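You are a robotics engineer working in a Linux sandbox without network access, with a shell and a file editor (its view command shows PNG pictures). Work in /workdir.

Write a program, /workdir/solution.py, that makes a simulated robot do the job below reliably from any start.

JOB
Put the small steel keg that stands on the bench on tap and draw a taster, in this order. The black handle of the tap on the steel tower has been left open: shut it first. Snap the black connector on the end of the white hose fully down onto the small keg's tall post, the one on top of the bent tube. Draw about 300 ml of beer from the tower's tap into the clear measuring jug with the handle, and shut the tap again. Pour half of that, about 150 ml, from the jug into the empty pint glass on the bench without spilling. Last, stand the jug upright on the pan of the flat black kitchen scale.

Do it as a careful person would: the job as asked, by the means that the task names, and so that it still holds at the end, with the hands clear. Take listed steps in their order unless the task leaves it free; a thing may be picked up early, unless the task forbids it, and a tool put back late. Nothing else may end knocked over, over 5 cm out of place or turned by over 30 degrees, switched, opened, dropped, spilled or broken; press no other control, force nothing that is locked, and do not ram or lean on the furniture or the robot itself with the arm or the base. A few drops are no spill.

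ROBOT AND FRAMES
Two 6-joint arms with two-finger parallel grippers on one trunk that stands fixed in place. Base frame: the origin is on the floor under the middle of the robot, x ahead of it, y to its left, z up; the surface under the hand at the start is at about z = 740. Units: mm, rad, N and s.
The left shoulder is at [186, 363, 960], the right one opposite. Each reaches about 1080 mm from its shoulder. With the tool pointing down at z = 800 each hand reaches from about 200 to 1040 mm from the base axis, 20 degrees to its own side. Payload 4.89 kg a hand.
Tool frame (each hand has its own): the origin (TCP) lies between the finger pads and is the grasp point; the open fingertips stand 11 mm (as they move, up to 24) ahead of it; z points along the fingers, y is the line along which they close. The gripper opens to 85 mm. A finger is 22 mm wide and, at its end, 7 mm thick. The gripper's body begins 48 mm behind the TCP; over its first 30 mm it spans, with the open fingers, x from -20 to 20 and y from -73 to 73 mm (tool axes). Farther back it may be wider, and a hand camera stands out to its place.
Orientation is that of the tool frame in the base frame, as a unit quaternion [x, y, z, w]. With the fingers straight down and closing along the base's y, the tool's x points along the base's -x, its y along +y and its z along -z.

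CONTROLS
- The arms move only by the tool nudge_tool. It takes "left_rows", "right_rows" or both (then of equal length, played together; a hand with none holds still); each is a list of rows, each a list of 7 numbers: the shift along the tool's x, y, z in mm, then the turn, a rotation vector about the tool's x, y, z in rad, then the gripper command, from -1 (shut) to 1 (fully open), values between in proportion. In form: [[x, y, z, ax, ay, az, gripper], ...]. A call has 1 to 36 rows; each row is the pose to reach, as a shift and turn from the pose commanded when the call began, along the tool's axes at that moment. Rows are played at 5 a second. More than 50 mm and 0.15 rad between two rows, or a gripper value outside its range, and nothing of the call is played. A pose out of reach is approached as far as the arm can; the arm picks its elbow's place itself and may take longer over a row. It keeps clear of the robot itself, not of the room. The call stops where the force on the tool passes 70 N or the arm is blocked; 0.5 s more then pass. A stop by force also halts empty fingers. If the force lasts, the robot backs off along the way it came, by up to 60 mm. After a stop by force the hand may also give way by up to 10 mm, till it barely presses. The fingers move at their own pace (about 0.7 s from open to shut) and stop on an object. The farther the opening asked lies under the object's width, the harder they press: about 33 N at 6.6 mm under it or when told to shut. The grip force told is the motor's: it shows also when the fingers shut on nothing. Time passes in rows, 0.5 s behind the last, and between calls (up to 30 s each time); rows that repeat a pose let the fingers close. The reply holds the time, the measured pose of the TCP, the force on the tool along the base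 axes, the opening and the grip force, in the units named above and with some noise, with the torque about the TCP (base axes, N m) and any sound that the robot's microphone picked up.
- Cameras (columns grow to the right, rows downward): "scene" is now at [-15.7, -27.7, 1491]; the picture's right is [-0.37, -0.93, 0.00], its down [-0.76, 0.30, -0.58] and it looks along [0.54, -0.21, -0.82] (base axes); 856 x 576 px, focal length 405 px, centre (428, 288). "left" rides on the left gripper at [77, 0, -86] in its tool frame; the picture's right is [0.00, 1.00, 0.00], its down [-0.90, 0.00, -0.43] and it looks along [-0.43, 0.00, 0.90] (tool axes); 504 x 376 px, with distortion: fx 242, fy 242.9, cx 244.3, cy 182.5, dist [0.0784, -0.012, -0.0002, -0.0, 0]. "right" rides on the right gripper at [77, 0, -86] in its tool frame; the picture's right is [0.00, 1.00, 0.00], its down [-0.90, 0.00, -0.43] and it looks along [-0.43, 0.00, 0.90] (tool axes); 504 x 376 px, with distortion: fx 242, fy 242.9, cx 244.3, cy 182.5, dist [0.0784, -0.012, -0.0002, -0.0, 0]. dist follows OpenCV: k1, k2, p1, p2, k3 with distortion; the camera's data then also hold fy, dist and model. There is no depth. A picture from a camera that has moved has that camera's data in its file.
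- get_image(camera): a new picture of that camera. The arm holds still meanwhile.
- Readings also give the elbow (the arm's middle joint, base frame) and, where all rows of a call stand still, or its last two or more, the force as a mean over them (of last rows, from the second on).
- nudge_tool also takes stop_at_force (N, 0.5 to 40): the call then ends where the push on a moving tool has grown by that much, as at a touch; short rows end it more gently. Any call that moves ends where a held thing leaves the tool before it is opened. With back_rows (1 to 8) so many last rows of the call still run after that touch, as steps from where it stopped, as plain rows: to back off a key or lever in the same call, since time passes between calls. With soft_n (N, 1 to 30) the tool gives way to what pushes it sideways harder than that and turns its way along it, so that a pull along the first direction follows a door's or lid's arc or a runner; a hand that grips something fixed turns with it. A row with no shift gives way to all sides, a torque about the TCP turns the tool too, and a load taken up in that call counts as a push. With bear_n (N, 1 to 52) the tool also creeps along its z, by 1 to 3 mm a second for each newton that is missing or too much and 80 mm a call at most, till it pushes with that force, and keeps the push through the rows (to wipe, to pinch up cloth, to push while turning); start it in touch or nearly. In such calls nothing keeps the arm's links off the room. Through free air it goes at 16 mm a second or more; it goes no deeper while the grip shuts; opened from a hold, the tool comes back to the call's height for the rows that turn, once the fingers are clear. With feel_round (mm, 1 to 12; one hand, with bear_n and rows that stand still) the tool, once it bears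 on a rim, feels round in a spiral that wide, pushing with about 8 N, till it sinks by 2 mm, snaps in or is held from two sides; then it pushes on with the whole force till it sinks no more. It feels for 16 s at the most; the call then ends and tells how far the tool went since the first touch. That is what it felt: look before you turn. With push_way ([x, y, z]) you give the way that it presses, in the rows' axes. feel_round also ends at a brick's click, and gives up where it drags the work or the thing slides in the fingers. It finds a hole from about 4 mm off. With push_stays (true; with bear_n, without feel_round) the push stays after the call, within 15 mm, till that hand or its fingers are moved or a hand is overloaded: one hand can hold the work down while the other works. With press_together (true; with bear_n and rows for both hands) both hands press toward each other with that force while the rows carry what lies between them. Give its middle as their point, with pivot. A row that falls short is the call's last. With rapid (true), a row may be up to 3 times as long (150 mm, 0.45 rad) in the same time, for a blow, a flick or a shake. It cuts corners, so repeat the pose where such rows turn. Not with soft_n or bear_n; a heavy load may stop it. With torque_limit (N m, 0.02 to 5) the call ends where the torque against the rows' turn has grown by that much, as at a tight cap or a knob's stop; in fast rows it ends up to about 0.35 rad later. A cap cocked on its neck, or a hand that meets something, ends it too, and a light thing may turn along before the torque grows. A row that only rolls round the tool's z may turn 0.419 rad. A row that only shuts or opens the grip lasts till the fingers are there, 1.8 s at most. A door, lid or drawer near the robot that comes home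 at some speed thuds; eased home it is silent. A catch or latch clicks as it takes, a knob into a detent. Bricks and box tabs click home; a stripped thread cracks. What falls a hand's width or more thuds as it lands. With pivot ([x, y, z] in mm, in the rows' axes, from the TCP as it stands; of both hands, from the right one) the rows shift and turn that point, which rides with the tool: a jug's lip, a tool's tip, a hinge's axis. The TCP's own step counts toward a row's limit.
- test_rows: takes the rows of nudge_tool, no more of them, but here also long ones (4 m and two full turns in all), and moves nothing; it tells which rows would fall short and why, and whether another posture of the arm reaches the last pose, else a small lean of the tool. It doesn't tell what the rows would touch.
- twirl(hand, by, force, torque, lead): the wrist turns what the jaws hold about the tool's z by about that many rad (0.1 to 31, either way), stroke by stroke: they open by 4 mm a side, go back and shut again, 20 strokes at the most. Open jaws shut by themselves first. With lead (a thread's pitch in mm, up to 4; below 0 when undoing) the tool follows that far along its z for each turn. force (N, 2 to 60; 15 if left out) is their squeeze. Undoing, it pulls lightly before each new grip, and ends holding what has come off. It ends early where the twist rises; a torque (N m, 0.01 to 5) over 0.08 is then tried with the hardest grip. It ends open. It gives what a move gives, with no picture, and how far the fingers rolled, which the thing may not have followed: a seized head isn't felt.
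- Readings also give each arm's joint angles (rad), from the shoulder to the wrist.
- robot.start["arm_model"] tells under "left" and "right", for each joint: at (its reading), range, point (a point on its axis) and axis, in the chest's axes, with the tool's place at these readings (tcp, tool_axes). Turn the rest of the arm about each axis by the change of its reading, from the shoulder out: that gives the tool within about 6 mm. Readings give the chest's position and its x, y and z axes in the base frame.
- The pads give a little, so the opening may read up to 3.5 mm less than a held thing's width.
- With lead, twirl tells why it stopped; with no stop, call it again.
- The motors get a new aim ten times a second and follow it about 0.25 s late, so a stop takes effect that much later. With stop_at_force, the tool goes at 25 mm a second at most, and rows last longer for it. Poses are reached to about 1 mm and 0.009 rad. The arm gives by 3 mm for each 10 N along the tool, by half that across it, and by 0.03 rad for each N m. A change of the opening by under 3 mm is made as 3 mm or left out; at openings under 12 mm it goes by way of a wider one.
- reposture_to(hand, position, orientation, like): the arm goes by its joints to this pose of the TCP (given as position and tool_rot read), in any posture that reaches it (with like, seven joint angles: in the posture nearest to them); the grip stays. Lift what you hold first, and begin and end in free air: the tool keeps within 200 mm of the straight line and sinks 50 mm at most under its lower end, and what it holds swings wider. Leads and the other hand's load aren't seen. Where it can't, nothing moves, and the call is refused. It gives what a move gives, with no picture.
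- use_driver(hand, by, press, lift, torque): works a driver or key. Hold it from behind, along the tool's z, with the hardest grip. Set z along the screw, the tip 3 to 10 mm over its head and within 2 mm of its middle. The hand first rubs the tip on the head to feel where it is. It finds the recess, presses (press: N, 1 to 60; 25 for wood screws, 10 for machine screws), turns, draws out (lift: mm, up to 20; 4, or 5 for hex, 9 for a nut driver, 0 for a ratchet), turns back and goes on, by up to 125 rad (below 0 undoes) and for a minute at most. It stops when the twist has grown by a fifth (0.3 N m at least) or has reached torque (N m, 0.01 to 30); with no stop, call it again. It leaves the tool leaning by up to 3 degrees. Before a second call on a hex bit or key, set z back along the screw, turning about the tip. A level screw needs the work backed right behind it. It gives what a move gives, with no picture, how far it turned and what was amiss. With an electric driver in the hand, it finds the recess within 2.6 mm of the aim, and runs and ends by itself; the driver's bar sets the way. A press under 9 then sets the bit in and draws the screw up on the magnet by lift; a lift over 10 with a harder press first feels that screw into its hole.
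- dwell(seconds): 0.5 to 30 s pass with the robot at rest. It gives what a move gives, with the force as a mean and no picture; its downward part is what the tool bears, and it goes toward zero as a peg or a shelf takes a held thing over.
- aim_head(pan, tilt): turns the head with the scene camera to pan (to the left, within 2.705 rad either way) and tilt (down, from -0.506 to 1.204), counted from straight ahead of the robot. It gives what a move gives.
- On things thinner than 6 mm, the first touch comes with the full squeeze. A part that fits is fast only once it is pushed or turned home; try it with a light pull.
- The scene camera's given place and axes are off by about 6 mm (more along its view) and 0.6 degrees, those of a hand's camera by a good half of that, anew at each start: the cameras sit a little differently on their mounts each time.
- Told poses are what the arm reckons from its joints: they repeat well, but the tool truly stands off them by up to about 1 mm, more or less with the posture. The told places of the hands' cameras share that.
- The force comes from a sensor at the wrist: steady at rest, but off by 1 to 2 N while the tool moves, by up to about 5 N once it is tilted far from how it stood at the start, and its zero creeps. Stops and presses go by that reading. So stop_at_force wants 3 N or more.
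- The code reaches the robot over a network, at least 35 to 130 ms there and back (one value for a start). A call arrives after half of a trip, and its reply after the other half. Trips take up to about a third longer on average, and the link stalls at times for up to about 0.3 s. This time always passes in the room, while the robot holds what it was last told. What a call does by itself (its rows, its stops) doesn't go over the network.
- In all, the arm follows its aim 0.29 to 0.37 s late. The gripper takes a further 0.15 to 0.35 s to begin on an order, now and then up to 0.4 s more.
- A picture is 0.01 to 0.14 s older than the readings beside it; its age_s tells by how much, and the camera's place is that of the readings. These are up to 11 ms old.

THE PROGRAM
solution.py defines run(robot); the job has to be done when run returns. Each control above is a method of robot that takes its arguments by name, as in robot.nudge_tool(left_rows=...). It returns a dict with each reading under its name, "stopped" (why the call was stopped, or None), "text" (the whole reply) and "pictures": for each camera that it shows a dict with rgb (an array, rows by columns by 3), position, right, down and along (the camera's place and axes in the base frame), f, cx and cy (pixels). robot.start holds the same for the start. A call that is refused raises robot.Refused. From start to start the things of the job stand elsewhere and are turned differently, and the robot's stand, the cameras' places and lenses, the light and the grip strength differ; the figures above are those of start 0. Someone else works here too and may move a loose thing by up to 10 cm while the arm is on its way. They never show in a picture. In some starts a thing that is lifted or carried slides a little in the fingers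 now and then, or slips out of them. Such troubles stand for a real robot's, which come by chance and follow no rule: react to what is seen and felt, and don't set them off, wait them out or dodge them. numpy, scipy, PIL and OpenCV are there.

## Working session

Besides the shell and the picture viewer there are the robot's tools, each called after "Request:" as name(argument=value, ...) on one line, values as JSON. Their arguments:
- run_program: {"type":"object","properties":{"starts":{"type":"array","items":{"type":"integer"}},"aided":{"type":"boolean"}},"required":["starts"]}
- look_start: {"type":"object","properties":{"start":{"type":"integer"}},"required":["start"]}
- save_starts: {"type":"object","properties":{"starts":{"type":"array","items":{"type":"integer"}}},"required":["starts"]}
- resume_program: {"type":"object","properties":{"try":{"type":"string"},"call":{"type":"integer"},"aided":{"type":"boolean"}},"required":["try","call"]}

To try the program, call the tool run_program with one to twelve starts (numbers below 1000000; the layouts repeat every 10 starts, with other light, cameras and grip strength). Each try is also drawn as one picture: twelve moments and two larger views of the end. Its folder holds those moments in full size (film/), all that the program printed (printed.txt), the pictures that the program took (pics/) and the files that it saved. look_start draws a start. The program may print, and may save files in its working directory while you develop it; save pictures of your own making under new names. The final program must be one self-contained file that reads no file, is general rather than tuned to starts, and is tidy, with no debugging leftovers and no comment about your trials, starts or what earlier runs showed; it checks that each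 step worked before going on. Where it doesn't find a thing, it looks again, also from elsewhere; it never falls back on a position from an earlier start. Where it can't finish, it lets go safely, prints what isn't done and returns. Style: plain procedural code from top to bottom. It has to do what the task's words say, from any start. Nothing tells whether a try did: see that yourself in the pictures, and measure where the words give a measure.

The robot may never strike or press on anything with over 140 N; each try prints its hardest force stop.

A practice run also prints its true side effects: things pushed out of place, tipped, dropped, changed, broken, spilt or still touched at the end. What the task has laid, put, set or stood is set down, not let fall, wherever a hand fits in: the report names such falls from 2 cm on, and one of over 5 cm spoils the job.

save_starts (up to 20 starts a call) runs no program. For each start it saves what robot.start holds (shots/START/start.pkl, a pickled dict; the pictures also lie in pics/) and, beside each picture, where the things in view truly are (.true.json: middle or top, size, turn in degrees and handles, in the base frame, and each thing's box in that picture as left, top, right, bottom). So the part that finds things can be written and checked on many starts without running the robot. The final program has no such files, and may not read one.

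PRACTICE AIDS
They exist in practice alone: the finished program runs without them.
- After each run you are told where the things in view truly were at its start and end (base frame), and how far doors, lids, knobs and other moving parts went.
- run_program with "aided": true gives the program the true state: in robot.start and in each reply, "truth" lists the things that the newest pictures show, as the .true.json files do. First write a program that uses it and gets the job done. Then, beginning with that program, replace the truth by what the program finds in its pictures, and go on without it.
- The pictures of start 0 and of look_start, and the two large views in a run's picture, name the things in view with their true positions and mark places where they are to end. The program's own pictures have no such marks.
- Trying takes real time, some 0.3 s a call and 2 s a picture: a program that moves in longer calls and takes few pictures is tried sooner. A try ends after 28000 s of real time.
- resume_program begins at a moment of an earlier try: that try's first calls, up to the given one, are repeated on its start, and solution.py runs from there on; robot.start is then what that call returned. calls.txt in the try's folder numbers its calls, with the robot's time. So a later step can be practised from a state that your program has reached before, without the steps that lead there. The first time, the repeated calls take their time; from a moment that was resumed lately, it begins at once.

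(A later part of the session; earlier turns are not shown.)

```bash
cd /workdir/src; cat c_find.py
```

```text
# ---------------------------------------------------------------- looking

def snapshot(robot, camera):
    LAST.update(robot.get_image(camera=camera)); view = LAST['pictures'][camera]
    view = {name: np.array(value) for name, value in view.items() if name in VIEW_DATA}
    return {**view, 'opening': readings[camera + '_width']} if camera in SIDE else view


def picture(robot, camera):
    """A picture at rest. A hand camera's place is corrected by what its view of the fingers has shown."""
    note(robot.dwell(seconds=0.5))
    view = snapshot(robot, camera)
    if camera in mounts:
        view['position'] = view['position'] - pose(camera)[1] @ mounts[camera]['error']
    return view


def held_view(robot, hand):
    """A picture in the tool's frame, for what the fingers hold."""
    view = snapshot(robot, hand)
    view.pop('opening')
    return {**view, **mounts[hand]}


def calibrate(hand, views, poses):
    """Finds how far the hand's camera sits from its told place, from the open fingers in several pictures."""
    views = [seen_from(view, *tool) for view, tool in zip(views, poses)]
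    mount = {name: np.mean([view[name] for view in views], axis=0) for name in ('position', 'right', 'down', 'along')}
    bare = [{**view, **mount} for view in views]
    for view in bare:
        view.pop('opening')
    error, fit = match(bare, fingers_model, np.zeros(3), [12, 10.5, 16.5], [1.5] * 3)
    log('calibrate', hand, error, fit)
    mounts[hand] = {**mount, 'position': mount['position'] - error, 'error': error}


def wide_views(robot, hand, shift=0):
    """Pictures of the hand's half of the bench from high above it."""
    set_grip(robot, hand, 85)
    views, poses = [], []
    for ahead, aside, height, lean in LOOKOUTS:
        place = np.array([ahead + shift, -SIDE[hand] * (aside - shift), height], float)
        if travel(robot, hand, place, turn(Y, -lean) @ frame(-Z, -X)):
            views.append(picture(robot, hand))
            poses.append(pose(hand))
            keep('survey', views[-1])
    require(views and park(robot, hand), 'the %s arm cannot look over the bench' % hand)
    if hand not in mounts:
        calibrate(hand, views, poses)
        for view, (_, axes) in zip(views, poses):
            view['position'] = view['position'] - axes @ mounts[hand]['error']
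    return views


def look_at(robot, hand, target, distance, azimuths, elevation):
    """A picture of the target from the first of these directions where the hand has room, in a list; or an empty list."""
    for azimuth in azimuths:
        sight = np.cos(elevation) * heading(azimuth) - np.sin(elevation) * Z
        for roll in (0, 0.8, -0.8, 1.6, -1.6, np.pi):
            axes = frame(sight, -heading(azimuth) - Z) @ turn(Z, roll) @ turn(Y, CLEAR_VIEW)
            place = target - distance * sight - axes @ CAMERA_AT
            if clearance(hand, inverse(hand, place, axes), loads.get(hand)) > 30 and travel(robot, hand, place, axes):
                return [picture(robot, hand)]
    return []


def look_down(robot, hand, target, distance, elevation=1.45):
    ahead = np.arctan2(*(target - ARM_BASE[hand])[1::-1])
    views = look_at(robot, hand, target, distance, ahead + np.array([0, 0.6, -0.6, 1.3, -1.3, 3.1]), elevation)
    return views or look_at(robot, hand, target, distance, ahead + np.array([0, 0.6, -0.6]), elevation - 0.45)


# ---------------------------------------------------------------- what is known to be in the way

def mark_keg(foot):
    found['keg'] = foot
    obstacles['keg'] = [(*foot[:2], KEG_RADIUS + 9, 0, foot[2] + KEG_HEIGHT + 28)]
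    obstacles['post'] = [(*foot[:2], 70, 0, foot[2] + POST_HEIGHT + 10)]


def mark_post(figures):
    tip, axis = figures[:3], np.array([*figures[3:], np.sqrt(1 - figures[3:] @ figures[3:])])
    found['post'] = tip, axis
    obstacles['post'] = [(*found['keg'][:2], 60, 0, tip[2] - 95), (*tip[:2], 22, 0, tip[2])]


def mark_tap(pivot, angle):
    axes = turn(Z, angle)
    found['tap'] = pivot, axes

    def column(ahead, aside, radius, bottom, top):
        return (*(pivot + axes @ [ahead, aside, 0])[:2], radius, pivot[2] + bottom, pivot[2] + top)

    obstacles['tap'] = [column(80, 0, 42, -300, 38), column(15, 0, 22, -45, 15), column(0, 0, 14, 0, 104)]
    obstacles['open handle'] = [column(-25, 0, 30, 20, 100)]
    obstacles['spout'] = [column(-SPOUT_AHEAD + 8, 0, 16, -80, -10)]
    obstacles['gas supply'] = [column(45, 270, 75, -300, 260), column(0, 215, 45, -300, 110),
                               column(-50, 185, 40, -300, -60)]


def mark_jug(foot, angle):
    found['jug'] = foot, angle
    obstacles['jug'] = [(*foot[:2], JUG_RADIUS + 8, 0, foot[2] + JUG_HEIGHT),
                        (*(foot + 85 * heading(angle))[:2], 20, 0, foot[2] + JUG_HEIGHT - 12)]


def mark_glass(rim):
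    found['glass'] = rim
    obstacles['glass'] = [(*rim[:2], GLASS_RADIUS + 4, 0, rim[2])]


# ---------------------------------------------------------------- finding the things

def search(views, thing):
    """The likeliest places of a thing anywhere on the bench, as figures with their fit."""
    model, height, turns, spans, steps, reach = {
        'keg': (keg_model, 0, [], [], [12, 12, 0], 3),
        'tap': (tap_model, TAP_HEIGHT, [0, TAP_OPEN], [0.7, 0], [12, 12, 0, 0.35, 0], 2.5),
        'jug': (ring_model(JUG_RADIUS), JUG_HEIGHT - 1.5, [], [], [6, 6, 0], 2),
        'glass': (ring_model(GLASS_RADIUS), GLASS_HEIGHT, [], [], [6, 6, 0], 2),
        'scale': (scale_model, PAN_HEIGHT, [0], [3.1], [24, 24, 0, 0.26], 4),
        'plug': (lump_model, PLUG_RADIUS, [0], [1.57], [7, 7, 0, 0.52], 2)}[thing]
    eyes = np.array([view['position'][1] for view in views])
    guess = np.array([600, (eyes.min() + eyes.max()) / 2, BENCH + height, *turns])
    return matches(views, model, guess, [420, np.ptp(eyes) / 2 + 330, 0, *spans], steps, reach, 8)


def survey(robot):
    """Finds the things of the job, roughly, and the bare places between them."""
    views, best = [], {}
    least = {'keg': 0.14, 'tap': 0.2, 'jug': 0.06, 'glass': 0.06, 'scale': 0.2}
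    for shift in (0, 70, -50):
        views += wide_views(robot, 'left', shift) + wide_views(robot, 'right', shift)
        best.update({thing: search(views, thing)[0] for thing in least if thing not in best or best[thing][1] < least[thing]})
        log('survey', best)
        missing = [thing for thing in least if best[thing][1] < least[thing]]
        if not missing:
            break
    require('keg' not in missing and 'tap' not in missing, 'the keg or the tap is not to be seen')
    mark_keg(best['keg'][0])
    mark_tap(best['tap'][0][:3], best['tap'][0][3])
    mark_glass(best['glass'][0])
    found['jug'] = np.array([*best['jug'][0][:2], BENCH]), 0.0
    obstacles['jug'] = [(*found['jug'][0][:2], 105, 0, BENCH + JUG_HEIGHT)]
    found['scale'], found['views'] = best['scale'][0], views
    found['spots'] = bare_spots(views, [best[thing][0][:2] for thing in best] + [found['scale'][:2] - [60, 0]])


def bare_spots(views, places):
    """Points, in the area that these places span, round which the pictures show nothing but the bench's wood."""
    low, high = np.min(places, axis=0) - 60, np.max(places, axis=0) + 60
    grid = np.dstack(np.broadcast_arrays(*np.ogrid[low[0]:high[0]:5, low[1]:high[1]:5], BENCH))
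    votes = 0
    for view in views:
        pixels = project(view, grid)
        seen, colour = in_sight(view, pixels), sample(layer(view, 'any', 1.5), pixels)
        if seen.sum() > 300:
            usual = np.percentile(colour[seen], 60, axis=0)
            wood = np.all(colour[..., :2] > usual[:2] / 2, axis=2) & (np.abs(colour[..., 2] - usual[2]) < 0.25)
            votes = votes + seen * (wood - 0.4)
    bare = cv2.erode(np.uint8(votes > 0), cv2.getStructuringElement(cv2.MORPH_ELLIPSE, (23, 23)), borderValue=0)
    return grid[::4, ::4][bare[::4, ::4] > 0]


def close_looks(robot, hand, thing, place, distance, elevation=1.45):
    """Pictures of where a thing was last seen and then, for as long as they are asked for, of where else it may be."""
    for far in (distance, 1.5 * distance):
        for view in look_down(robot, hand, place, far, elevation):
            yield view, place
    for shift in (70, -50):
        for figures, _ in search(wide_views(robot, hand, shift), thing)[:3]:
            for view in look_down(robot, hand, figures[:3], distance, elevation):
                yield view, figures[:3]
    raise RuntimeError('the %s is not to be found' % thing)


def find_jug(robot, hand):
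    foot = found['jug'][0]
    slant = 1.45 if foot[2] < BENCH + 5 else 1.25
    for view, near in close_looks(robot, hand, 'jug', foot + (JUG_HEIGHT - 1.5) * Z, 260, slant):
        keep('jug', view)
        rim, _ = match([view], ring_model(JUG_RADIUS), near, [120, 120, 0], [3, 3, 0], 2.5)
        figures, fit = match([view], jug_model, [*(rim - (JUG_HEIGHT - 1.5) * Z), 0], [3, 3, 0, np.pi], [1.5, 1.5, 0, 0.08])
        log('jug', figures, fit)
        if fit > 0.25:
            mark_jug(figures[:3], figures[3])
            if np.linalg.norm(rim - near) < 40:
                return
            return find_jug(robot, hand)


def jug_is_there(robot, hand):
    """From just above the jug: whether it stands where it was thought to. Corrects its place."""
    foot, angle = found['jug']
    view = picture(robot, hand)
    keep('jugnear', view)
    figures, fit = match([view], near_jug_model, [*foot, angle], [20, 20, 0, 0], [1.5, 1.5, 0, 0], 3.5)
    log('jugnear', figures, fit)
    if fit < 0.25 or np.linalg.norm(figures[:3] - foot) > 15:
        return False
    mark_jug(figures[:3], angle)
    return True


def jug_in_hand(robot, hand):
    """The tool's pose in the frame of the jug that it holds, or None if the jug has gone."""
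    if readings[hand + '_width'] < 35:
        return None
    grip, axes = fresh_hold(found['side'])
    view = held_view(robot, hand)
    keep('jughand', view)
    figures, fit = match([seen_from(view, 0 * Z, axes.T)], held_jug_model(found['side']), [1.5, 0, -15, 0, -0.03, 0],
                         [0, 0, 27, 0, 0.06, 0], [0.3, 0.3, 1, 0, 0.02, 0], 3.5)
    log('held', figures, fit)
    if fit < 0.3:
        return found['hold']
    sag = turn(Y, (figures[4] - JUG_SAG) / 2)
    return grip - sag.T @ figures[:3], sag.T @ axes


def find_glass(robot):
    for view, near in close_looks(robot, 'left', 'glass', found['glass'], 250):
        keep('glass', view)
        rim, fit = match([view], ring_model(GLASS_RADIUS), near, [120, 120, 0], [3, 3, 0], 2.5)
        log('glass', rim, fit)
        if fit > 0.35:
            mark_glass(rim)
            if np.linalg.norm(rim - near) < 40:
                return
            return find_glass(robot)


def sighting(view, radius, near, span):
    """Where the head's camera shows a rim of this radius, and how well."""
    return match([view], ring_model(radius), near, [span, span, 0], [2.5, 2.5, 0], 1.3)


def has_moved(robot, radius, before, may_be_hidden):
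    """Whether a rim that the head's camera showed before now shows elsewhere or, unless it may be hidden, not at all."""
    view = picture(robot, 'scene')
    keep('watch', view)
    here, (place, fit) = sighting(view, radius, before[0], 5)[1], sighting(view, radius, before[0], 120)
    log('watch', before, here, place, fit)
    elsewhere = fit > max(0.15, here + 0.05) and np.linalg.norm(place - before[0]) > 10
    return before[1] > 0.1 and (elsewhere or (here < 0.25 * before[1] and not may_be_hidden))


def find_scale(robot):
    for view, near in close_looks(robot, 'right', 'scale', found['scale'][:3], 380):
        keep('scale', view)
        figures, fit = match([view], scale_model, [*near, 0], [120, 120, 0, np.pi], [8, 8, 0, 0.08], 4)
        log('scale', figures, fit)
        if fit > 0.45:
            found['scale'] = figures
            return


def scale_is_there(robot):
    """From above the scale: whether it lies where it was thought to."""
    view = picture(robot, 'right')
    keep('scalenear', view)
    figures, fit = match([view], scale_model, found['scale'], [110, 110, 0, 0.5], [4, 4, 0, 0.05], 4)
    log('scalenear', figures, fit)
    return fit > 0.3 and np.linalg.norm(figures[:2] - found['scale'][:2]) < 15


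def pan_centre():
    return found['scale'][:3] + PAN_AHEAD * heading(found['scale'][3])


def tap_yaw():
    return np.arctan2(found['tap'][1][1, 0], found['tap'][1][0, 0])


def find_tap(robot):
    """Finds the tap exactly, from two sides. Returns how far it is open."""
    for distance in (270, 340):
        pivot, yaw = found['tap'][0], tap_yaw()
        views = [view for azimuths in ([0.25, 0.1, 0.4], [-0.6, -0.4, -0.8]) for view in
                 look_at(robot, 'left', pivot - 20 * heading(yaw) - 10 * Z, distance, yaw + np.array(azimuths), 0.75)]
        if len(views) == 2:
            keep('tap', views[0]); keep('tap', views[1])
            figures, fit = match(views, tap_model, [*pivot, yaw, 0.28], [12, 12, 0, 0.1, 0.28], [3, 3, 0, 0.05, 0.07])
            log('tap', figures, fit)
            if fit > 0.3:
                mark_tap(figures[:3], figures[3])
                return figures[4]
    raise RuntimeError('the tap handle is not to be seen')


def tap_angle(robot):
    pivot, yaw = found['tap'][0], tap_yaw()
    for azimuths in ([-0.6, -0.4], [-0.8, -0.9], [0.5, 0.3]):
        for view in look_at(robot, 'left', pivot + 40 * Z, 250, yaw + np.array(azimuths), 0.75):
            keep('tapangle', view)
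            figures, fit = match([view], handle_model, [*pivot, yaw, 0.28], [0, 0, 0, 0, 0.4], [0.7, 0.7, 0.3, 0, 0.04])
            log('tapangle', figures, fit)
            if fit > 0.35:
                return figures[4]
    raise RuntimeError('the tap handle is not to be seen')


def insert_axes():
    """Tool axes at the post: x along it, and z the way that leaves elbow and wrist farthest from stretched."""
    tip, axis = found['post']

    def ease(axes):
        q = inverse('right', tip + 60 * axis, axes)
        return -1 if q is None else min(q[2], 1.5 * q[4])

    return max((frame(np.cross(np.cross(axis, heading(a)), axis), axis) for a in np.radians(np.arange(100, 180, 5))),
               key=ease)


def post_figures():
    tip, axis = found['post']
    return np.array([*tip, *axis[:2]])


def find_post(robot):
    """Finds the post from two sides, and then again from close by, with the hand as it will bring the connector."""
    set_grip(robot, 'right', 85)
    for attempt in range(3):
        if attempt:
            mark_keg(search(wide_views(robot, 'right', 40 * attempt), 'keg')[0][0])
        far = [view for azimuth in (1.6, 2.2) for view in look_at(
            robot, 'right', found['keg'] + (POST_HEIGHT - 30) * Z, 240, azimuth + np.array([0, -0.15, 0.15, -0.3]), 0.35)]
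        if len(far) < 2:
            continue
        keep('postfar', far[0]); keep('postfar', far[1])
        figures, _ = match(far, lambda figures, eye: post_model(post_on_keg(figures), eye), [*found['keg'], 0],
                           [12, 12, 6, np.pi], [4, 4, 3, 0.12])
        figures, fit = match(far, post_model, post_on_keg(figures[None])[0], [2, 2, 6, 0, 0], [2, 2, 2, 0.03, 0.03])
        log('postfar', figures, fit)
        if fit < 0.6:
            continue
        mark_post(figures)
        axes, near = insert_axes(), []
        for shift in ([0, -50, -70], [0, 45, -70], [10, 0, -45]):
            if glide(robot, 'right', figures[:3] + axes @ shift) if near else travel(robot, 'right', figures[:3] + axes @ shift, axes):
                near.append(picture(robot, 'right'))
                keep('post', near[-1])
        glide(robot, 'right', aims['right'][0] - 50 * axes[:, 2])
        if len(near) == 3:
            figures, fit = match(near, post_model, figures, [6, 6, 6, 0, 0], [1.5, 1.5, 1.5, 0.005, 0.005])
            log('post', figures, fit)
            if fit > 0.5:
                mark_post(figures)
                return
    raise RuntimeError('the tall post is not to be seen')


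def lying_plug(view, near, span):
    """The connector on the bench, with its barb to either side, and how well it fits."""
    return max((match([view], plug_model, [*near[:2], BENCH + PLUG_RADIUS, 0, 0, roll], [span, span, 0, np.pi, 0, 0],
                      [5, 5, 0, 0.26, 0, 0], 2.5) for roll in (0, np.pi)), key=lambda pair: pair[1])


def find_plug(robot):
    if 'plug' not in found:
        views = [view for view in found['views'] if view['position'][1] < 0]
        places = [figures[:3] for figures, _ in search(views, 'plug')]
        found['plug'] = next((p for p in places if np.linalg.norm(p - found['scale'][:3]) > 130), places[0])
        log('plug places', places)
    for view, near in close_looks(robot, 'right', 'plug', found['plug'][:3], 240):
        keep('plug', view)
        figures, fit = lying_plug(view, near, 120)
        log('plug', figures, fit)
        if fit > 0.45:
            found['plug'] = figures
            return


def plug_is_there(robot):
    """From just above the connector: whether it lies where it was thought to. Corrects its place."""
    view = picture(robot, 'right')
    keep('plugnear', view)
    figures, fit = match([view], plug_model, found['plug'], [12, 12, 0, 0.3, 0, 0], [2, 2, 0, 0.1, 0, 0])
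    log('plugnear', figures, fit)
    if fit < 0.4 or np.linalg.norm(figures[:2] - found['plug'][:2]) > 10:
        return False
    found['plug'] = figures
    return True


def plug_in_hand(robot):
    """The connector's collar and axes in the tool's frame, as figures, or None if it is not held as it should be."""
    if not 17 < readings['right_width'] < 30:
        return None
    view = held_view(robot, 'right')
    keep('plughand', view)
    figures, fit = match([view], plug_model, found['grip'], [10, 0, 10, 0, 0.45, 0], [2, 0.3, 2, 0.02, 0.09, 0])
    log('plughand', figures, fit)
    return figures if fit > 0.25 else None


def plug_depth(robot):
    """How far down the post the connector is seen to be, or None if it is not seen there."""
    (tip, axis), view = found['post'], picture(robot, 'right')
    keep('seated', view)
    view = seen_from(view, tip, aims['right'][1])
    figures, fit = match([view], plug_model, [0, 0, 0, 0, 0, found['grip'][5]], [24, 2, 0, 0, 0, 0.6], [1.5, 2, 0.2, 0.02, 0, 0.3])
    log('seated', figures, fit)
    return COLLAR - figures[0] if fit > 0.25 else None
```

```bash
cd /workdir/src; cat d_steps.py e_run.py
```

```text
# ---------------------------------------------------------------- the tap

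def tap_pose(angle):
    pivot, axes = found['tap']
    lever = axes @ turn(-Y, angle)
    return pivot + TAP_GRIP * lever[:, 2], lever @ frame([np.cos(1.0), 0, -np.sin(1.0)], -Z)


def tap_swing(start, end):
    return [tap_pose(angle) for angle in np.linspace(start, end, 7)[1:]]


def take_tap(robot, angle):
    """Grips the handle, and corrects the tap's place by the sideways force that the grip brings."""
    place, axes = tap_pose(angle)
    grips['left'] = 0.3
    require(travel(robot, 'left', place - 75 * axes[:, 2], axes), 'there is no way to the tap')
    trim(robot, 'left')
    require(glide(robot, 'left', place, stop_at_force=12), 'the hand met something before the tap handle')
    free = force('left')
    set_grip(robot, 'left', 0)
    require(12 < readings['left_width'] < 28, 'the fingers missed the tap handle')
    shift = np.clip((force('left') - free) @ axes[:, 1] / 6.7, -5, 5) * axes[:, 1]
    log('tap shift', shift, readings['left_width'])
    found['tap'] = found['tap'][0] + shift, found['tap'][1]


def let_go(robot, hand):
    """Opens the fingers and draws the hand straight back."""
    set_grip(robot, hand, 55)
    place, axes = aims[hand]
    glide(robot, hand, place - 75 * axes[:, 2])


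def shut_tap(robot, angle):
    for _ in range(4):
        if angle < 0.06:
            obstacles.pop('open handle', None)
            return
        take_tap(robot, angle)
        play(robot, 'left', tap_swing(angle, TAP_SHUT) + [tap_pose(TAP_SHUT)])
        show('left', 'shut')
        let_go(robot, 'left')
        angle = tap_angle(robot)
    raise RuntimeError('the tap does not shut')


def run_tap(robot, millilitres):
    """With the handle in the fingers: opens the tap, and shuts it when so much has run."""
    seconds, wide = millilitres / FLOW, TAP_OPEN - 0.03
    opened = play(robot, 'left', tap_swing(0, wide))
    wait = max(0, round((seconds - TAP_LAG) * 5)) if opened else 0
    t = readings['time_s']
    play(robot, 'left', [aims['left']] * wait + tap_swing(wide, TAP_SHUT))
    log('flow time', readings['time_s'] - t)
    let_go(robot, 'left')
    shut_tap(robot, tap_angle(robot))


# ---------------------------------------------------------------- the connector

def plug_pose(height, aside=(0, 0)):
    """The tool's pose that holds the connector's mouth this far above the post's tip."""
    (tip, axis), collar, pitch = found['post'], found['grip'][:3], found['grip'][4]
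    axes = insert_axes()
    target = tip + (height + COLLAR) * axis + axes[:, 1:] @ aside
    axes = axes @ turn(Y, -pitch)
    return target - axes @ collar, axes


def plug_grip_pose():
    figures = found['plug']
    return figures[:3] + 3 * heading(figures[3]) + 14 * Z, frame(-Z, heading(figures[3]))


def take_plug(robot):
    """Picks the connector off the bench by its collar, with the camera toward its top. False if that failed."""
    grips['right'] = 0.1
    find_plug(robot)
    place, axes = plug_grip_pose()
    require(travel(robot, 'right', place + 55 * Z, axes), 'there is no way to the connector')
    trim(robot, 'right')
    if not plug_is_there(robot):
        return False
    place, axes = plug_grip_pose()
    glide(robot, 'right', place + 25 * Z, axes)
    if glide(robot, 'right', place + 2 * Z, step=8, stop_at_force=10):
        glide(robot, 'right', place - 10 * Z, step=1, stop_at_force=4)
    show('right', 'touch')
    if pose('right')[0][2] > place[2] + 6:
        return False
    glide(robot, 'right', pose('right')[0] + 3 * Z, axes)
    set_grip(robot, 'right', 0)
    collar = axes.T @ (found['plug'][:3] - pose('right')[0])
    found['grip'] = np.array([collar[0], 0, collar[2], 0, 0, np.pi - found['plug'][5]])
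    log('grip', found['grip'])
    loads['right'] = PLUG_BALLS
    return glide(robot, 'right', aims['right'][0] + 35 * Z) and plug_is_held(robot)


def plug_is_held(robot):
    """Looks how the connector sits in the fingers now. False if it has gone or has slid too far to be pushed on."""
    figures = plug_in_hand(robot)
    if figures is None:
        return False
    found['grip'] = figures
    return -14 < figures[0] < 16 and figures[2] < 21 and abs(figures[4]) < 0.5


def low_beside_keg():
    """The tool's pose with the connector upright, low over the place where it lay."""
    away = unit((found['plug'][:3] - found['keg']) * [1, 1, 0])
    return found['keg'] + max(240, (found['plug'][:3] - found['keg']) @ away) * away + 170 * Z, insert_axes()


def bring_plug(robot):
    """Stands the connector up while it is still low over the bench, then lifts it over the post."""
    return (travel(robot, 'right', *low_beside_keg()) and plug_is_held(robot)
            and travel(robot, 'right', *plug_pose(45)) and plug_is_held(robot))


def post_is_there(robot):
    view = picture(robot, 'right')
    keep('postheld', view)
    view.pop('opening')
    figures, fit = match([view], tip_model, post_figures(), [4, 4, 0, 0, 0], [1, 1, 0.3, 0, 0])
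    log('postheld', figures, fit)
    return fit > 0.35


def seat_plug(robot):
    """Feels for the post with the connector's mouth and pushes it home. True once the snap is heard."""
    axis = found['post'][1]

    def depth():
        return (plug_pose(0)[0] - pose('right')[0]) @ axis

    if not post_is_there(robot):
        return False
    for aside in ((0, 0), (0, 0), (0, 3.5), (0, -3.5), (3, 0), (-3, 0)):
        glide(robot, 'right', *plug_pose(25, aside))
        glide(robot, 'right', *plug_pose(4, aside), step=8)
        trim(robot, 'right')
        way = (aims['right'][1].T @ -axis).tolist()
        play(robot, 'right', [aims['right']] * 10, bear_n=10, feel_round=3, push_way=way)
        show('right', 'feel'); log('depth', depth())
        for push in (24, 30):
            if 'snap' not in readings['text'] and depth() > 4 and readings['right_width'] > 17:
                play(robot, 'right', [aims['right']] * 20, bear_n=push, push_way=way)
                show('right', 'push'); log('depth', depth())
        if 'snap' in readings['text']:
            return True
        glide(robot, 'right', aims['right'][0] + 45 * axis, step=8)
        if not plug_is_held(robot):
            return False
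    return False


def put_plug_back(robot):
    """Lays the connector, if it is still in the fingers, where it was taken from, and frees the hand."""
    if 'right' in loads and readings['right_width'] > 17:
        place, axes = plug_grip_pose()
        if aims['right'][0][2] > place[2] + 100:
            travel(robot, 'right', *low_beside_keg())
        if travel(robot, 'right', place + 45 * Z, axes):
            glide(robot, 'right', place - 5 * Z, step=4, stop_at_force=5)
    loads.pop('right', None)
    let_go(robot, 'right')


def connect_keg(robot):
    for _ in range(5):
        if 'post' not in found:
            find_post(robot)
            require(park(robot, 'right'), 'the right arm cannot get out of the way')
        if take_plug(robot) and bring_plug(robot):
            if seat_plug(robot):
                break
            put_plug_back(robot)
            found.pop('post')
        else:
            put_plug_back(robot)
        show('right', 'AGAIN')
    else:
        raise RuntimeError('the connector does not go onto the post')
    (tip, axis), across = found['post'], aims['right'][1][:, 1]
    loads.pop('right')
    let_go(robot, 'right')
    hose = tip + 80 * across * np.cos(found['grip'][5])
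    obstacles['post'][1:] = [(*(tip + 20 * axis)[:2], 25, 0, tip[2] + 45), (*hose[:2], 55, 0, tip[2] + 30)]
    depth = plug_depth(robot)
    log('seated depth', depth)
    require(depth is not None and depth > PLUG_DEPTH - 8, 'the connector does not sit on the post')
    park(robot, 'right')


# ---------------------------------------------------------------- handling the jug

def fresh_hold(side):
    """The tool's pose in the jug's frame: one finger inside the rim, the other outside the handle."""
    return JUG_GRIP, frame(-Z, side * Y)


def hold_pose(foot, axes, hold):
    return foot + axes @ hold[0], axes @ hold[1]


def standing(foot, angle):
    return foot, turn(Z, angle)


def jug_load(hold):
    return np.column_stack([(JUG_BALLS[:, :3] - hold[0]) @ hold[1], JUG_BALLS[:, 3]])


def room_for(hand, jug_poses, hold, ignore=()):
    """The least gap while the hand holds the jug at these poses in turn."""
    path = [inverse(hand, *hold_pose(foot, axes, hold)) for foot, axes in jug_poses]
    if any(q is None for q in path) or (len(path) > 1 and np.abs(np.diff(path, axis=0)).max() > 0.5):
        return -np.inf
    return min(clearance(hand, q, jug_load(hold), ('jug', *ignore)) for q in path)


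def over_jug(foot, angle, side):
    return hold_pose(*standing(foot + 80 * Z + 25 * heading(angle), angle), fresh_hold(side))


def room_to_grip(hand, foot, angle, side):
    return min(clearance(hand, inverse(hand, *tool), None, ['jug'])
               for tool in (over_jug(foot, angle, side), hold_pose(*standing(foot, angle), fresh_hold(side))))


def weight_borne(robot, hand):
    return -note(robot.dwell(seconds=1.0))[hand + '_mean force'][2]


def take_jug(robot, hand, onward=lambda hold: 40):
    """Grips the jug from the side with most room, here and onward, and lifts it. False if it is not held well."""
    grips[hand] = 0.75
    find_jug(robot, hand)
    foot, angle = found['jug']
    here = {side: room_to_grip(hand, foot, angle, side) for side in (1, -1)}
    log('here', here, 'onward', [onward(fresh_hold(side)) for side in (1, -1)])
    sides = sorted(here, key=lambda side: -min(2 * here[side], onward(fresh_hold(side))) - 0.01 * here[side])
    found['side'] = next((side for side in sides if here[side] > 0 and travel(robot, hand, *over_jug(foot, angle, side))), 0)
    require(found['side'], 'there is no way to the jug')
    trim(robot, hand)
    if not jug_is_there(robot, hand):
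        return False
    found['hold'] = fresh_hold(found['side'])
    place, axes = hold_pose(*standing(*found['jug']), found['hold'])
    glide(robot, hand, place + 60 * Z, axes)
    empty = weight_borne(robot, hand)
    if glide(robot, hand, place, step=15, stop_at_force=8):
        set_grip(robot, hand, 0)
    if not 42 < readings[hand + '_width'] < 56:
        show(hand, 'MISSED')
        set_grip(robot, hand, 75)
        glide(robot, hand, place + 80 * Z)
        return False
    obstacles.pop('jug')
    loads[hand] = jug_load(found['hold'])
    if not carry(robot, hand, line(aims[hand], (place + 24 * Z, axes), 10)):
        return False
    found['contents'] = (weight_borne(robot, hand) - empty) / 0.00981 - JUG_GRAMS
    log('contents', found['contents'])
    return True


def carry(robot, hand, poses):
    """Moves the jug in short legs with a look at it after each. False once it has slid too far or has gone."""
    if poses is None:
        return False
    for leg in np.array_split(np.arange(len(poses)), -(-len(poses) // 12)):
        went = play(robot, hand, [poses[k] for k in leg])
        hold = jug_in_hand(robot, hand)
        if not went: show(hand, 'CARRYSTOP')
        if hold is None:
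            return False
        found['hold'], loads[hand] = hold, jug_load(hold)
        if not went or hold[0][2] - JUG_GRIP[2] > 9:
            return False
    return True


def lower_jug(robot, hand, foot, angle):
    """Sets the jug down from just above this place, by touch, and takes the hand off it. False if nothing bears it."""
    place, axes = hold_pose(*standing(foot, angle), found['hold'])
    if glide(robot, hand, place + 8 * Z, axes, step=5, stop_at_force=7):
        if glide(robot, hand, place - 20 * Z, step=2, stop_at_force=7) and readings[hand + '_width'] > 35:
            show(hand, 'NO TOUCH')
            glide(robot, hand, place + 40 * Z)
            return False
    show(hand, 'set')
    set_grip(robot, hand, 72)
    loads.pop(hand)
    glide(robot, hand, aims[hand][0] + 60 * Z)
    mark_jug(foot, angle)
    return True


def free_spots(hand, near, taker):
    """Places and headings on bare bench where the hand can stand the jug and the taker can grip it, nearest first."""
    spots = found['spots']
    now = aims[hand][1] @ found['hold'][1].T @ X
    for foot in spots[np.argsort(np.linalg.norm(spots - near, axis=1))]:
        for swing in (0, 0.5, -0.5, 1, -1, 1.6, -1.6, 2.3, -2.3):
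            angle = np.arctan2(now[1], now[0]) + swing
            if (room_for(hand, [standing(foot + 50 * Z, angle)], found['hold']) > 30
                    and max(room_to_grip(taker, foot, angle, side) for side in (1, -1)) > 30):
                yield foot, angle
                break


def rest_jug(robot, hand, near=None, taker=None):
    """Frees the hand: stands the jug on the nearest free place or, if it has gone from the fingers, draws back."""
    if hand not in loads:
        return
    for foot, angle in free_spots(hand, aims[hand][0] if near is None else near, taker or hand):
        if readings[hand + '_width'] < 35:
            break
        if travel(robot, hand, *hold_pose(*standing(foot + 40 * Z, angle), found['hold']), step=35):
            found['hold'] = jug_in_hand(robot, hand) or found['hold']
            if readings[hand + '_width'] > 35 and lower_jug(robot, hand, foot, angle):
                log('rested', foot, round(np.degrees(angle)))
                return
    require(readings[hand + '_width'] < 35, 'there is no free place for the jug')
    show(hand, 'GONE')
    loads.pop(hand)
    below = aims[hand][0] - aims[hand][1] @ found['hold'][1].T @ JUG_GRIP
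    mark_jug(np.array([*below[:2], BENCH]), found['jug'][1])
    glide(robot, hand, aims[hand][0] + 80 * Z)


# ---------------------------------------------------------------- drawing and pouring

def under_tap(angle, out):
    """The jug's foot with the spout over its far half, or drawn out from there by its handle."""
    pivot, axes = found['tap']
    return (pivot - SPOUT_AHEAD * axes[:, 0]) * [1, 1, 0] + (22 + out) * heading(angle) + (BENCH + TRAY_HEIGHT) * Z


def tray_heading():
    """The heading of the jug's handle that leaves most room to push the jug under the spout and to take it out."""
    def room(angle):
        way = [standing(under_tap(angle, out) + 60 * Z, angle) for out in (0, 50, 100)]
        return min(room_for('left', way, found['hold'], ['spout', 'tap']), room_for('left', way[2:], found['hold']))

    return max(tap_yaw() + np.radians(np.arange(100, 230, 10)), key=room)


def jug_to_tray(robot):
    for _ in range(8):
        if take_jug(robot, 'left'):
            angle = tray_heading()
            log('tray heading', np.degrees(angle))

            def at(out, rise):
                return hold_pose(*standing(under_tap(angle, out) + rise * Z, angle), found['hold'])

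            if (carry(robot, 'left', route_to('left', *at(100, 45), 35))
                    and carry(robot, 'left', line(aims['left'], at(75, 22), 25) + line(at(75, 22), at(0, 22), 20))
                    and lower_jug(robot, 'left', under_tap(angle, 0), angle)):
                glide(robot, 'left', *over_jug(*found['jug'], found['side']))
                if jug_is_there(robot, 'left'):
                    return
        rest_jug(robot, 'left')
    raise RuntimeError('the jug does not stand under the tap')


def draw_beer(robot):
    jug_to_tray(robot)
    for doubt in (True, False):
        foot, angle = found['jug']
        before = sighting(picture(robot, 'scene'), JUG_RADIUS, foot + JUG_HEIGHT * Z, 35)
        take_tap(robot, 0)
        if not (doubt and has_moved(robot, JUG_RADIUS, before, True)):
            break
        let_go(robot, 'left')
        find_jug(robot, 'left')
        if np.linalg.norm(found['jug'][0] - foot) > 12:
            jug_to_tray(robot)
    run_tap(robot, TASTER)


def pour_pose(angle, tilt):
    """The jug's pose, its handle along angle, tilted by so many degrees with its lip at the glass."""
    axes = turn(Z, angle) @ turn(Y, -np.radians(tilt))
    back = np.interp(tilt, [0, 20, 40, 52, 62, 90], [-10, 10, 20, 14, 12, 10])
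    rise = np.interp(tilt, [0, 20, 40, 52, 62, 90], [196, 131, 63, 37, 29, 25])
    return found['glass'] + back * heading(angle) + rise * Z - axes @ [-JUG_LIP, 0, JUG_HEIGHT], axes


def tilted(angle, tilts):
    return [hold_pose(*pour_pose(angle, tilt), found['hold']) for tilt in tilts]


def leave_tray(robot):
    (foot, angle), (place, axes) = found['jug'], aims['left']
    return foot[2] < BENCH + 5 or carry(robot, 'left', line((place, axes), (place + 95 * heading(angle), axes), 20))


def pour_heading(hold):
    """The room for the pour, and the heading of the jug's handle that gives it."""
    rooms = {angle: room_for('left', [pour_pose(angle, tilt) for tilt in range(0, 80, 7)], hold, ['glass'])
             for angle in np.radians(np.arange(0, 360, 10))}
    angle = max(rooms, key=lambda a: min(rooms[a], 50) + 3 * np.cos(a - found['jug'][1]))
    return rooms[angle], angle


def pour(robot, angle, glass_has_moved):
    """Tilts the jug over the glass until only half of the taster can stay in it. False if that was broken off."""
    tilt, done = 0, False
    for goal in (0, 25, 50, 56, 60, 63, 66, HALF_TILT):
        tilts = np.linspace(tilt, goal, 6)[1:]
        tilt = goal
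        if not carry(robot, 'left', tilted(angle, tilts)) or (goal in (0, 50) and glass_has_moved(goal > 0)):
            break
        if goal > 50: show('left', 'tilt %.0f' % goal)
    else:
        log('hold', [weight_borne(robot, 'left') for _ in range(8)])
        done = True
    play(robot, 'left', tilted(angle, np.linspace(tilt, 0, int(tilt / 4) + 2)[1:]))
    return done


def pour_half(robot):
    alarms = []

    def glass_has_moved(may_be_hidden):
        moved = len(alarms) < 2 and has_moved(robot, GLASS_RADIUS, before, may_be_hidden)
        alarms.extend([True] * moved)
        return moved

    for _ in range(8):
        find_glass(robot)
        park(robot, 'left')
        before = sighting(picture(robot, 'scene'), GLASS_RADIUS, found['glass'], 35)
        if take_jug(robot, 'left', lambda hold: pour_heading(hold)[0]) and leave_tray(robot):
            room, angle = pour_heading(found['hold'])
            log('pour heading', np.degrees(angle), room)
            require(room > 0, 'there is no room to pour')
            if carry(robot, 'left', route_to('left', *tilted(angle, [0])[0], 35)) and pour(robot, angle, glass_has_moved):
                return
        rest_jug(robot, 'left')
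    raise RuntimeError('the pour was broken off too often')


def jug_to_scale(robot):
    rest_jug(robot, 'left', BETWEEN_ARMS, 'right')
    park(robot, 'left')
    for _ in range(8):
        find_scale(robot)
        if take_jug(robot, 'right'):
            pan, now = pan_centre(), found['jug'][1]
            angle = max(np.arange(24) * np.pi / 12, key=lambda a: 3 * np.cos(a - now) + min(
                40, room_for('right', [standing(pan + 50 * Z, a)], found['hold'])))
            if (carry(robot, 'right', route_to('right', *hold_pose(*standing(pan + 45 * Z, angle), found['hold']), 35))
                    and scale_is_there(robot) and lower_jug(robot, 'right', pan, angle)):
                for view in look_down(robot, 'right', pan + JUG_HEIGHT * Z, 280, 0.8):
                    keep('final', view)
                    log('final', match([view], jug_model, [*pan, angle], [30, 30, 0, 0], [2, 2, 0, 0.05]))
                return
        rest_jug(robot, 'right')
    raise RuntimeError('the jug is not on the scale')


# ---------------------------------------------------------------- the job

def first_shut_tap(robot):
    shut_tap(robot, find_tap(robot))
    park(robot, 'left')


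def run(robot):
    note(robot.start)
    for hand in SIDE:
        aims[hand], grips[hand] = pose(hand), 1.0
    steps = [('look over the bench', survey), ('shut the tap', first_shut_tap), ('connect the keg', connect_keg),
             ('draw the taster', draw_beer), ('pour half into the glass', pour_half),
             ('stand the jug on the scale', jug_to_scale)]
    try:
        require(park(robot, 'left') and park(robot, 'right'), 'the arms cannot get out of the way')
        note(robot.aim_head(pan=0.2, tilt=0.9))
        while steps:
            steps[0][1](robot)
            steps.pop(0)
        display(robot)
    except (RuntimeError, robot.Refused) as trouble:
        print('Stopped: %s. Not done: %s.' % (trouble, '; '.join(name for name, _ in steps)))
        show('left'); show('right')
        return
    for hand in SIDE:
        park(robot, hand)
```

Request:
run_program(starts=[110,113], aided=true)

```text
start 110: the program crashed; ended at 467 s after 258 calls; force stops 0; side effects: jug is still touched; picture: runs/023_start110/film.png
truly, at the start (base frame, mm): tap handle middle [788.0, 150.0, 1074.0], turned to 32.0 degrees (shut 0.0, open 32.0); small keg beer post middle [480.0, -70.0, 1194.0], turned to 0.0 degrees (shut 0.0, open 180.0); measuring jug middle [270.0, 73.0, 812.0], turned -116.0 degrees; pint glass middle [571.0, 159.0, 815.0], turned 94.0 degrees; kitchen scale pan top [358.0, -470.0, 758.0], turned -90.0 degrees; small keg clamp swing bolt middle [507.0, -91.0, 1057.0], turned to 0.1 degrees (shut 0.0, open 95.0); small keg gas post middle [516.0, -32.0, 1081.0], turned to 0.0 degrees (shut 0.0, open 180.0); small keg clamp middle [492.0, -45.0, 1057.0], turned -98.0 degrees; small keg clamp wing nut middle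 [538.0, -96.0, 1057.0], turned to 4.8 degrees (shut 0.0, open 2520.0); small keg clamp jaw middle [530.0, -48.0, 1057.0], turned to -0.2 degrees (shut 0.0, open 115.0); small keg cap middle [508.0, -45.0, 983.0], turned 0.0 degrees
truly, at the end (base frame, mm): tap handle middle [820.0, 150.0, 1083.0], turned to 0.0 degrees (shut 0.0, open 32.0); small keg beer post middle [480.0, -70.0, 1194.0], turned to 0.0 degrees (shut 0.0, open 180.0); measuring jug middle [636.0, 120.0, 1015.0], turned -31.0 degrees; pint glass middle [571.0, 159.0, 815.0], turned 94.0 degrees; kitchen scale pan top [358.0, -470.0, 758.0], turned -90.0 degrees; small keg clamp jaw middle [530.0, -48.0, 1057.0], turned to -0.2 degrees (shut 0.0, open 115.0); small keg gas post middle [516.0, -32.0, 1081.0], turned to 0.0 degrees (shut 0.0, open 180.0); small keg cap middle [508.0, -45.0, 983.0], turned 0.0 degrees; small keg clamp wing nut middle [538.0, -96.0, 1057.0], turned to 5.5 degrees (shut 0.0, open 2520.0); small keg clamp middle [492.0, -45.0, 1057.0], turned -98.0 degrees; beer line middle [607.0, -83.0, 910.0]; small keg clamp swing bolt middle [507.0, -91.0, 1057.0], turned to 0.2 degrees (shut 0.0, open 95.0); small keg middle [509.0, -45.0, 898.0], turned 0.0 degrees; black beer disconnect collar middle [479.0, -71.0, 1200.0], slid to -0.0 (shut 0.0, open 4.0); drip tray grate middle [765.0, 150.0, 751.0], turned -90.0 degrees; black beer disconnect middle [463.0, -81.0, 1213.0], turned -153.0 degrees
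truly, parts that move: tap handle turns from 0 (shut) to 32 (open) degrees: 32 at the start, -0 to 32 on the way, 0 at the end; small keg beer post turns from 0 (shut) to 180 (open) degrees: 0 at the start, 0 to 0 on the way, 0 at the end; small keg clamp swing bolt turns from 0 (shut) to 95 (open) degrees: 0.1 at the start, 0.1 to 0.2 on the way, 0.2 at the end; small keg gas post turns from 0 (shut) to 180 (open) degrees: 0 at the start, 0 to 0 on the way, 0 at the end; small keg clamp wing nut turns from 0 (shut) to 2520 (open) degrees: 4.8 at the start, 4.8 to 5.5 on the way, 5.5 at the end; small keg clamp jaw turns from 0 (shut) to 115 (open) degrees: -0.2 at the start, -0.2 to -0.2 on the way, -0.2 at the end; regulator knob turns from 0 (shut) to 300 (open) degrees: 0 at the start, 0 to 0 on the way, 0 at the end; gas bottle valve turns from 0 (shut) to 270 (open) degrees: 0 at the start, 0 to 0 on the way, 0 at the end
t64(-2.360955293069125)} onward [np.float64(31.81966512389593), np.float64(43.76697841426743)]
368 jugnear [761.2  161.   758.     2.46] 0.24
371 glass [569.17 159.01 889.  ] 0.83
382 jug [760.61 161.29 758.     2.46] 0.54
382 here {1: np.float64(16.74633374652163), -1: np.float64(-2.231955942883829)} onward [np.float64(31.819256646219543), np.float64(43.765342448490344)]
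393 jugnear [761.2  161.27 758.     2.46] 0.24
396 glass [569.51 158.89 889.  ] 0.83
407 jug [760.8  161.35 758.     2.46] 0.49
407 here {1: np.float64(16.6183183825206), -1: np.float64(-2.3929221005178363)} onward [np.float64(31.88263426806384), np.float64(43.795359393752335)]
417 jugnear [761.27 161.4  758.     2.46] 0.25
420 glass [569.56 158.92 889.  ] 0.83
432 jug [760.34 161.17 758.     2.46] 0.54
432 here {1: np.float64(16.906262330925472), -1: np.float64(-2.0452965518201154)} onward [np.float64(31.93746397380096), np.float64(43.84638042161265)]
442 jugnear [761.07 161.36 758.     2.46] 0.25
451 held [ 1.53  0.13 -2.46  0.   -0.04  0.  ] 0.75
453 contents 351.72
455 held [ 1.35  0.21 -2.56  0.   -0.03  0.  ] 0.75
455 pour heading 330.0 31.94
459 held [ 1.34  0.21 -2.06  0.   -0.08  0.  ] 0.8
461 held [ 1.44  0.24 -2.42  0.   -0.05  0.  ] 0.85
464 held [ 1.27  0.4  -2.33  0.   -0.05  0.  ] 0.84
466 held [ 1.25  0.38 -2.35  0.   -0.05  0.  ] 0.85
467 watch (array([574.39, 171.34, 889.  ]), np.float64(0.5170211262173123)) 0.22 [573.94 171.74 889.  ] 0.21
Traceback (most recent call last):
  File "solution.py", line 1469, in run
    steps[0][1](robot)
    ~~~~~~~~~~~^^^^^^^
  File "solution.py", line 1426, in pour_half
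    if carry(robot, 'left', route_to('left', *tilted(angle, [0])[0], 35)) and pour(robot, angle, glass_has_moved):
                                                                              ~~~~^^^^^^^^^^^^^^^^^^^^^^^^^^^^^^^
  File "solution.py", line 1400, in pour
    if not carry(robot, 'left', tilted(angle, tilts)) or (goal in (0, 50) and glass_has_moved(goal > 0)):
                                                                              ~~~~~~~~~~~~~~~^^^^^^^^^^
  File "solution.py", line 1415, in glass_has_moved
    alarms.extend([True] * moved)
                  ~~~~~~~^~~~~~~
TypeError: can't multiply sequence by non-int of type 'numpy.bool'

start 113: the program ran to its end; ended at 720 s after 372 calls; force stops 1, the hardest at 70 N; side effects: none; picture: runs/023_start113/film.png
truly, at the start (base frame, mm): tap handle middle [888.0, 100.0, 1074.0], turned to 32.0 degrees (shut 0.0, open 32.0); small keg beer post middle [580.0, -120.0, 1194.0], turned to 0.0 degrees (shut 0.0, open 180.0); measuring jug middle [363.0, 298.0, 812.0], turned 36.0 degrees; pint glass middle [709.0, 122.0, 815.0], turned -29.0 degrees; kitchen scale pan top [458.0, -520.0, 758.0], turned -90.0 degrees; small keg clamp middle [592.0, -95.0, 1057.0], turned -98.0 degrees; small keg gas post middle [616.0, -82.0, 1081.0], turned to 0.0 degrees (shut 0.0, open 180.0); small keg clamp swing bolt middle [607.0, -141.0, 1057.0], turned to 0.1 degrees (shut 0.0, open 95.0); small keg clamp jaw middle [630.0, -98.0, 1057.0], turned to -0.2 degrees (shut 0.0, open 115.0); small keg clamp wing nut middle [638.0, -146.0, 1057.0], turned to 4.8 degrees (shut 0.0, open 2520.0); small keg cap middle [608.0, -95.0, 983.0], turned 0.0 degrees
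truly, at the end (base frame, mm): tap handle middle [920.0, 100.0, 1083.0], turned to 0.0 degrees (shut 0.0, open 32.0); small keg beer post middle [580.0, -120.0, 1194.0], turned to 0.0 degrees (shut 0.0, open 180.0); measuring jug middle [363.0, 298.0, 812.0], turned 36.0 degrees; pint glass middle [709.0, 122.0, 815.0], turned -29.0 degrees; kitchen scale pan top [458.0, -520.0, 758.0], turned -90.0 degrees; grey gas disconnect middle [629.0, 450.0, 753.0], turned -90.0 degrees; grey gas disconnect collar middle [646.0, 465.0, 753.0], slid to -0.0 (shut 0.0, open 4.0); bleeder pull ring middle [741.0, 470.0, 753.0], slid to -0.0 (shut 0.0, open 5.0); red gas hose middle [798.0, 303.0, 813.0]; black beer disconnect middle [561.0, -128.0, 1213.0], turned -164.0 degrees; bleeder valve middle [791.0, 438.0, 753.0], turned -90.0 degrees; black beer disconnect collar middle [579.0, -121.0, 1200.0], slid to -0.0 (shut 0.0, open 4.0); bleeder collar middle [816.0, 470.0, 753.0], slid to -0.0 (shut 0.0, open 4.0)
truly, parts that move: tap handle turns from 0 (shut) to 32 (open) degrees: 32 at the start, -0 to 32 on the way, 0 at the end; small keg beer post turns from 0 (shut) to 180 (open) degrees: 0 at the start, 0 to 0 on the way, 0 at the end; small keg gas post turns from 0 (shut) to 180 (open) degrees: 0 at the start, 0 to 0 on the way, 0 at the end; small keg clamp swing bolt turns from 0 (shut) to 95 (open) degrees: 0.1 at the start, 0.1 to 0.2 on the way, 0.2 at the end; small keg clamp jaw turns from 0 (shut) to 115 (open) degrees: -0.2 at the start, -0.2 to -0.2 on the way, -0.2 at the end; small keg clamp wing nut turns from 0 (shut) to 2520 (open) degrees: 4.8 at the start, 4.8 to 8.4 on the way, 8.4 at the end; regulator knob turns from 0 (shut) to 300 (open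) degrees: 0 at the start, 0 to 0 on the way, 0 at the end; gas shut-off lever turns from 0 (shut) to 90 (open) degrees: 0 at the start, 0 to 0 on the way, 0 at the end
.7     0.05    0.      0.  ] 0.28
555 plug [ 408.15 -247.35  752.7    -3.28    0.      0.  ] 0.44
585 plug [ 400.49 -247.04  752.7    -3.2     0.      0.  ] 0.64
593 plugnear [ 398.72 -246.88  752.7    -3.21    0.      0.  ] 0.59
600 touch p [395.9, -246.1, 756.5] F [0.3, -0.1, 0.3] w 85.2  
602 grip [-3.52  0.   11.    0.    0.    3.14]
604 plughand [-3.76 -0.07 10.64 -0.    0.01  3.14] 0.48
609 plughand [ 9.02 -0.06 -1.28 -0.05  0.25  3.14] 0.36
614 plughand [-2.03  0.1   8.82 -0.01  0.04  3.14] 0.44
615 postheld [ 575.61 -122.38 1210.51   -0.23   -0.17] 0.73
627 feel p [582.9, -126.4, 1227.1] F [-8.0, 0.4, 7.6] w 26.8  
627 depth -2.65
629 plughand [-1.89  0.12  8.84 -0.    0.04  3.14] 0.45
645 feel p [585.4, -126.4, 1191.6] F [-6.4, 5.6, 0.7] w 25.2  ['heard: snap']
645 depth 31.79
650 seated [-10.65  -0.08  -0.06  -0.     0.     3.03] 0.7
650 seated depth 20.65
659 jug [349.12 288.06 740.     0.63] 0.54
659 here {1: np.float64(86.99999999999977), -1: np.float64(86.99999999999977)} onward [40, 40]
664 jugnear [350.08 287.27 740.     0.63] 0.16
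667 jug [349.26 288.09 740.     0.63] 0.53
667 here {1: np.float64(87.0), -1: np.float64(87.0)} onward [40, 40]
672 jugnear [350.46 287.16 740.     0.63] 0.18
675 jug [349.12 288.14 740.     0.63] 0.54
675 here {1: np.float64(86.99999999999977), -1: np.float64(86.99999999999977)} onward [40, 40]
680 jugnear [351.06 286.78 740.     0.63] 0.18
683 jug [349.09 288.07 740.     0.63] 0.52
683 here {1: np.float64(86.99999999999977), -1: np.float64(86.99999999999977)} onward [40, 40]
688 jugnear [349.92 287.04 740.     0.63] 0.14
691 jug [349.23 288.36 740.     0.63] 0.53
691 here {1: np.float64(87.0), -1: np.float64(87.0)} onward [40, 40]
696 jugnear [350.22 287.36 740.     0.63] 0.18
699 jug [349.13 288.22 740.     0.63] 0.51
699 here {1: np.float64(87.00000000000023), -1: np.float64(87.00000000000023)} onward [40, 40]
704 jugnear [351.3  286.76 740.     0.63] 0.19
707 jug [348.93 288.13 740.     0.61] 0.54
707 here {1: np.float64(87.0), -1: np.float64(87.0)} onward [40, 40]
712 jugnear [350.46 287.01 740.     0.61] 0.19
715 jug [348.96 288.26 740.     0.63] 0.54
715 here {1: np.float64(87.0), -1: np.float64(87.0)} onward [40, 40]
720 jugnear [349.97 287.38 740.     0.63] 0.14
Stopped: the jug does not stand under the tap. Not done: draw the taster; pour half into the glass; stand the jug on the scale.
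720  p [433.0, 349.0, 932.8] F [0.2, -0.3, 0.2] w 75.1  
720  p [331.1, -429.4, 1328.9] F [-0.3, -0.4, 0.3] w 55.2
```

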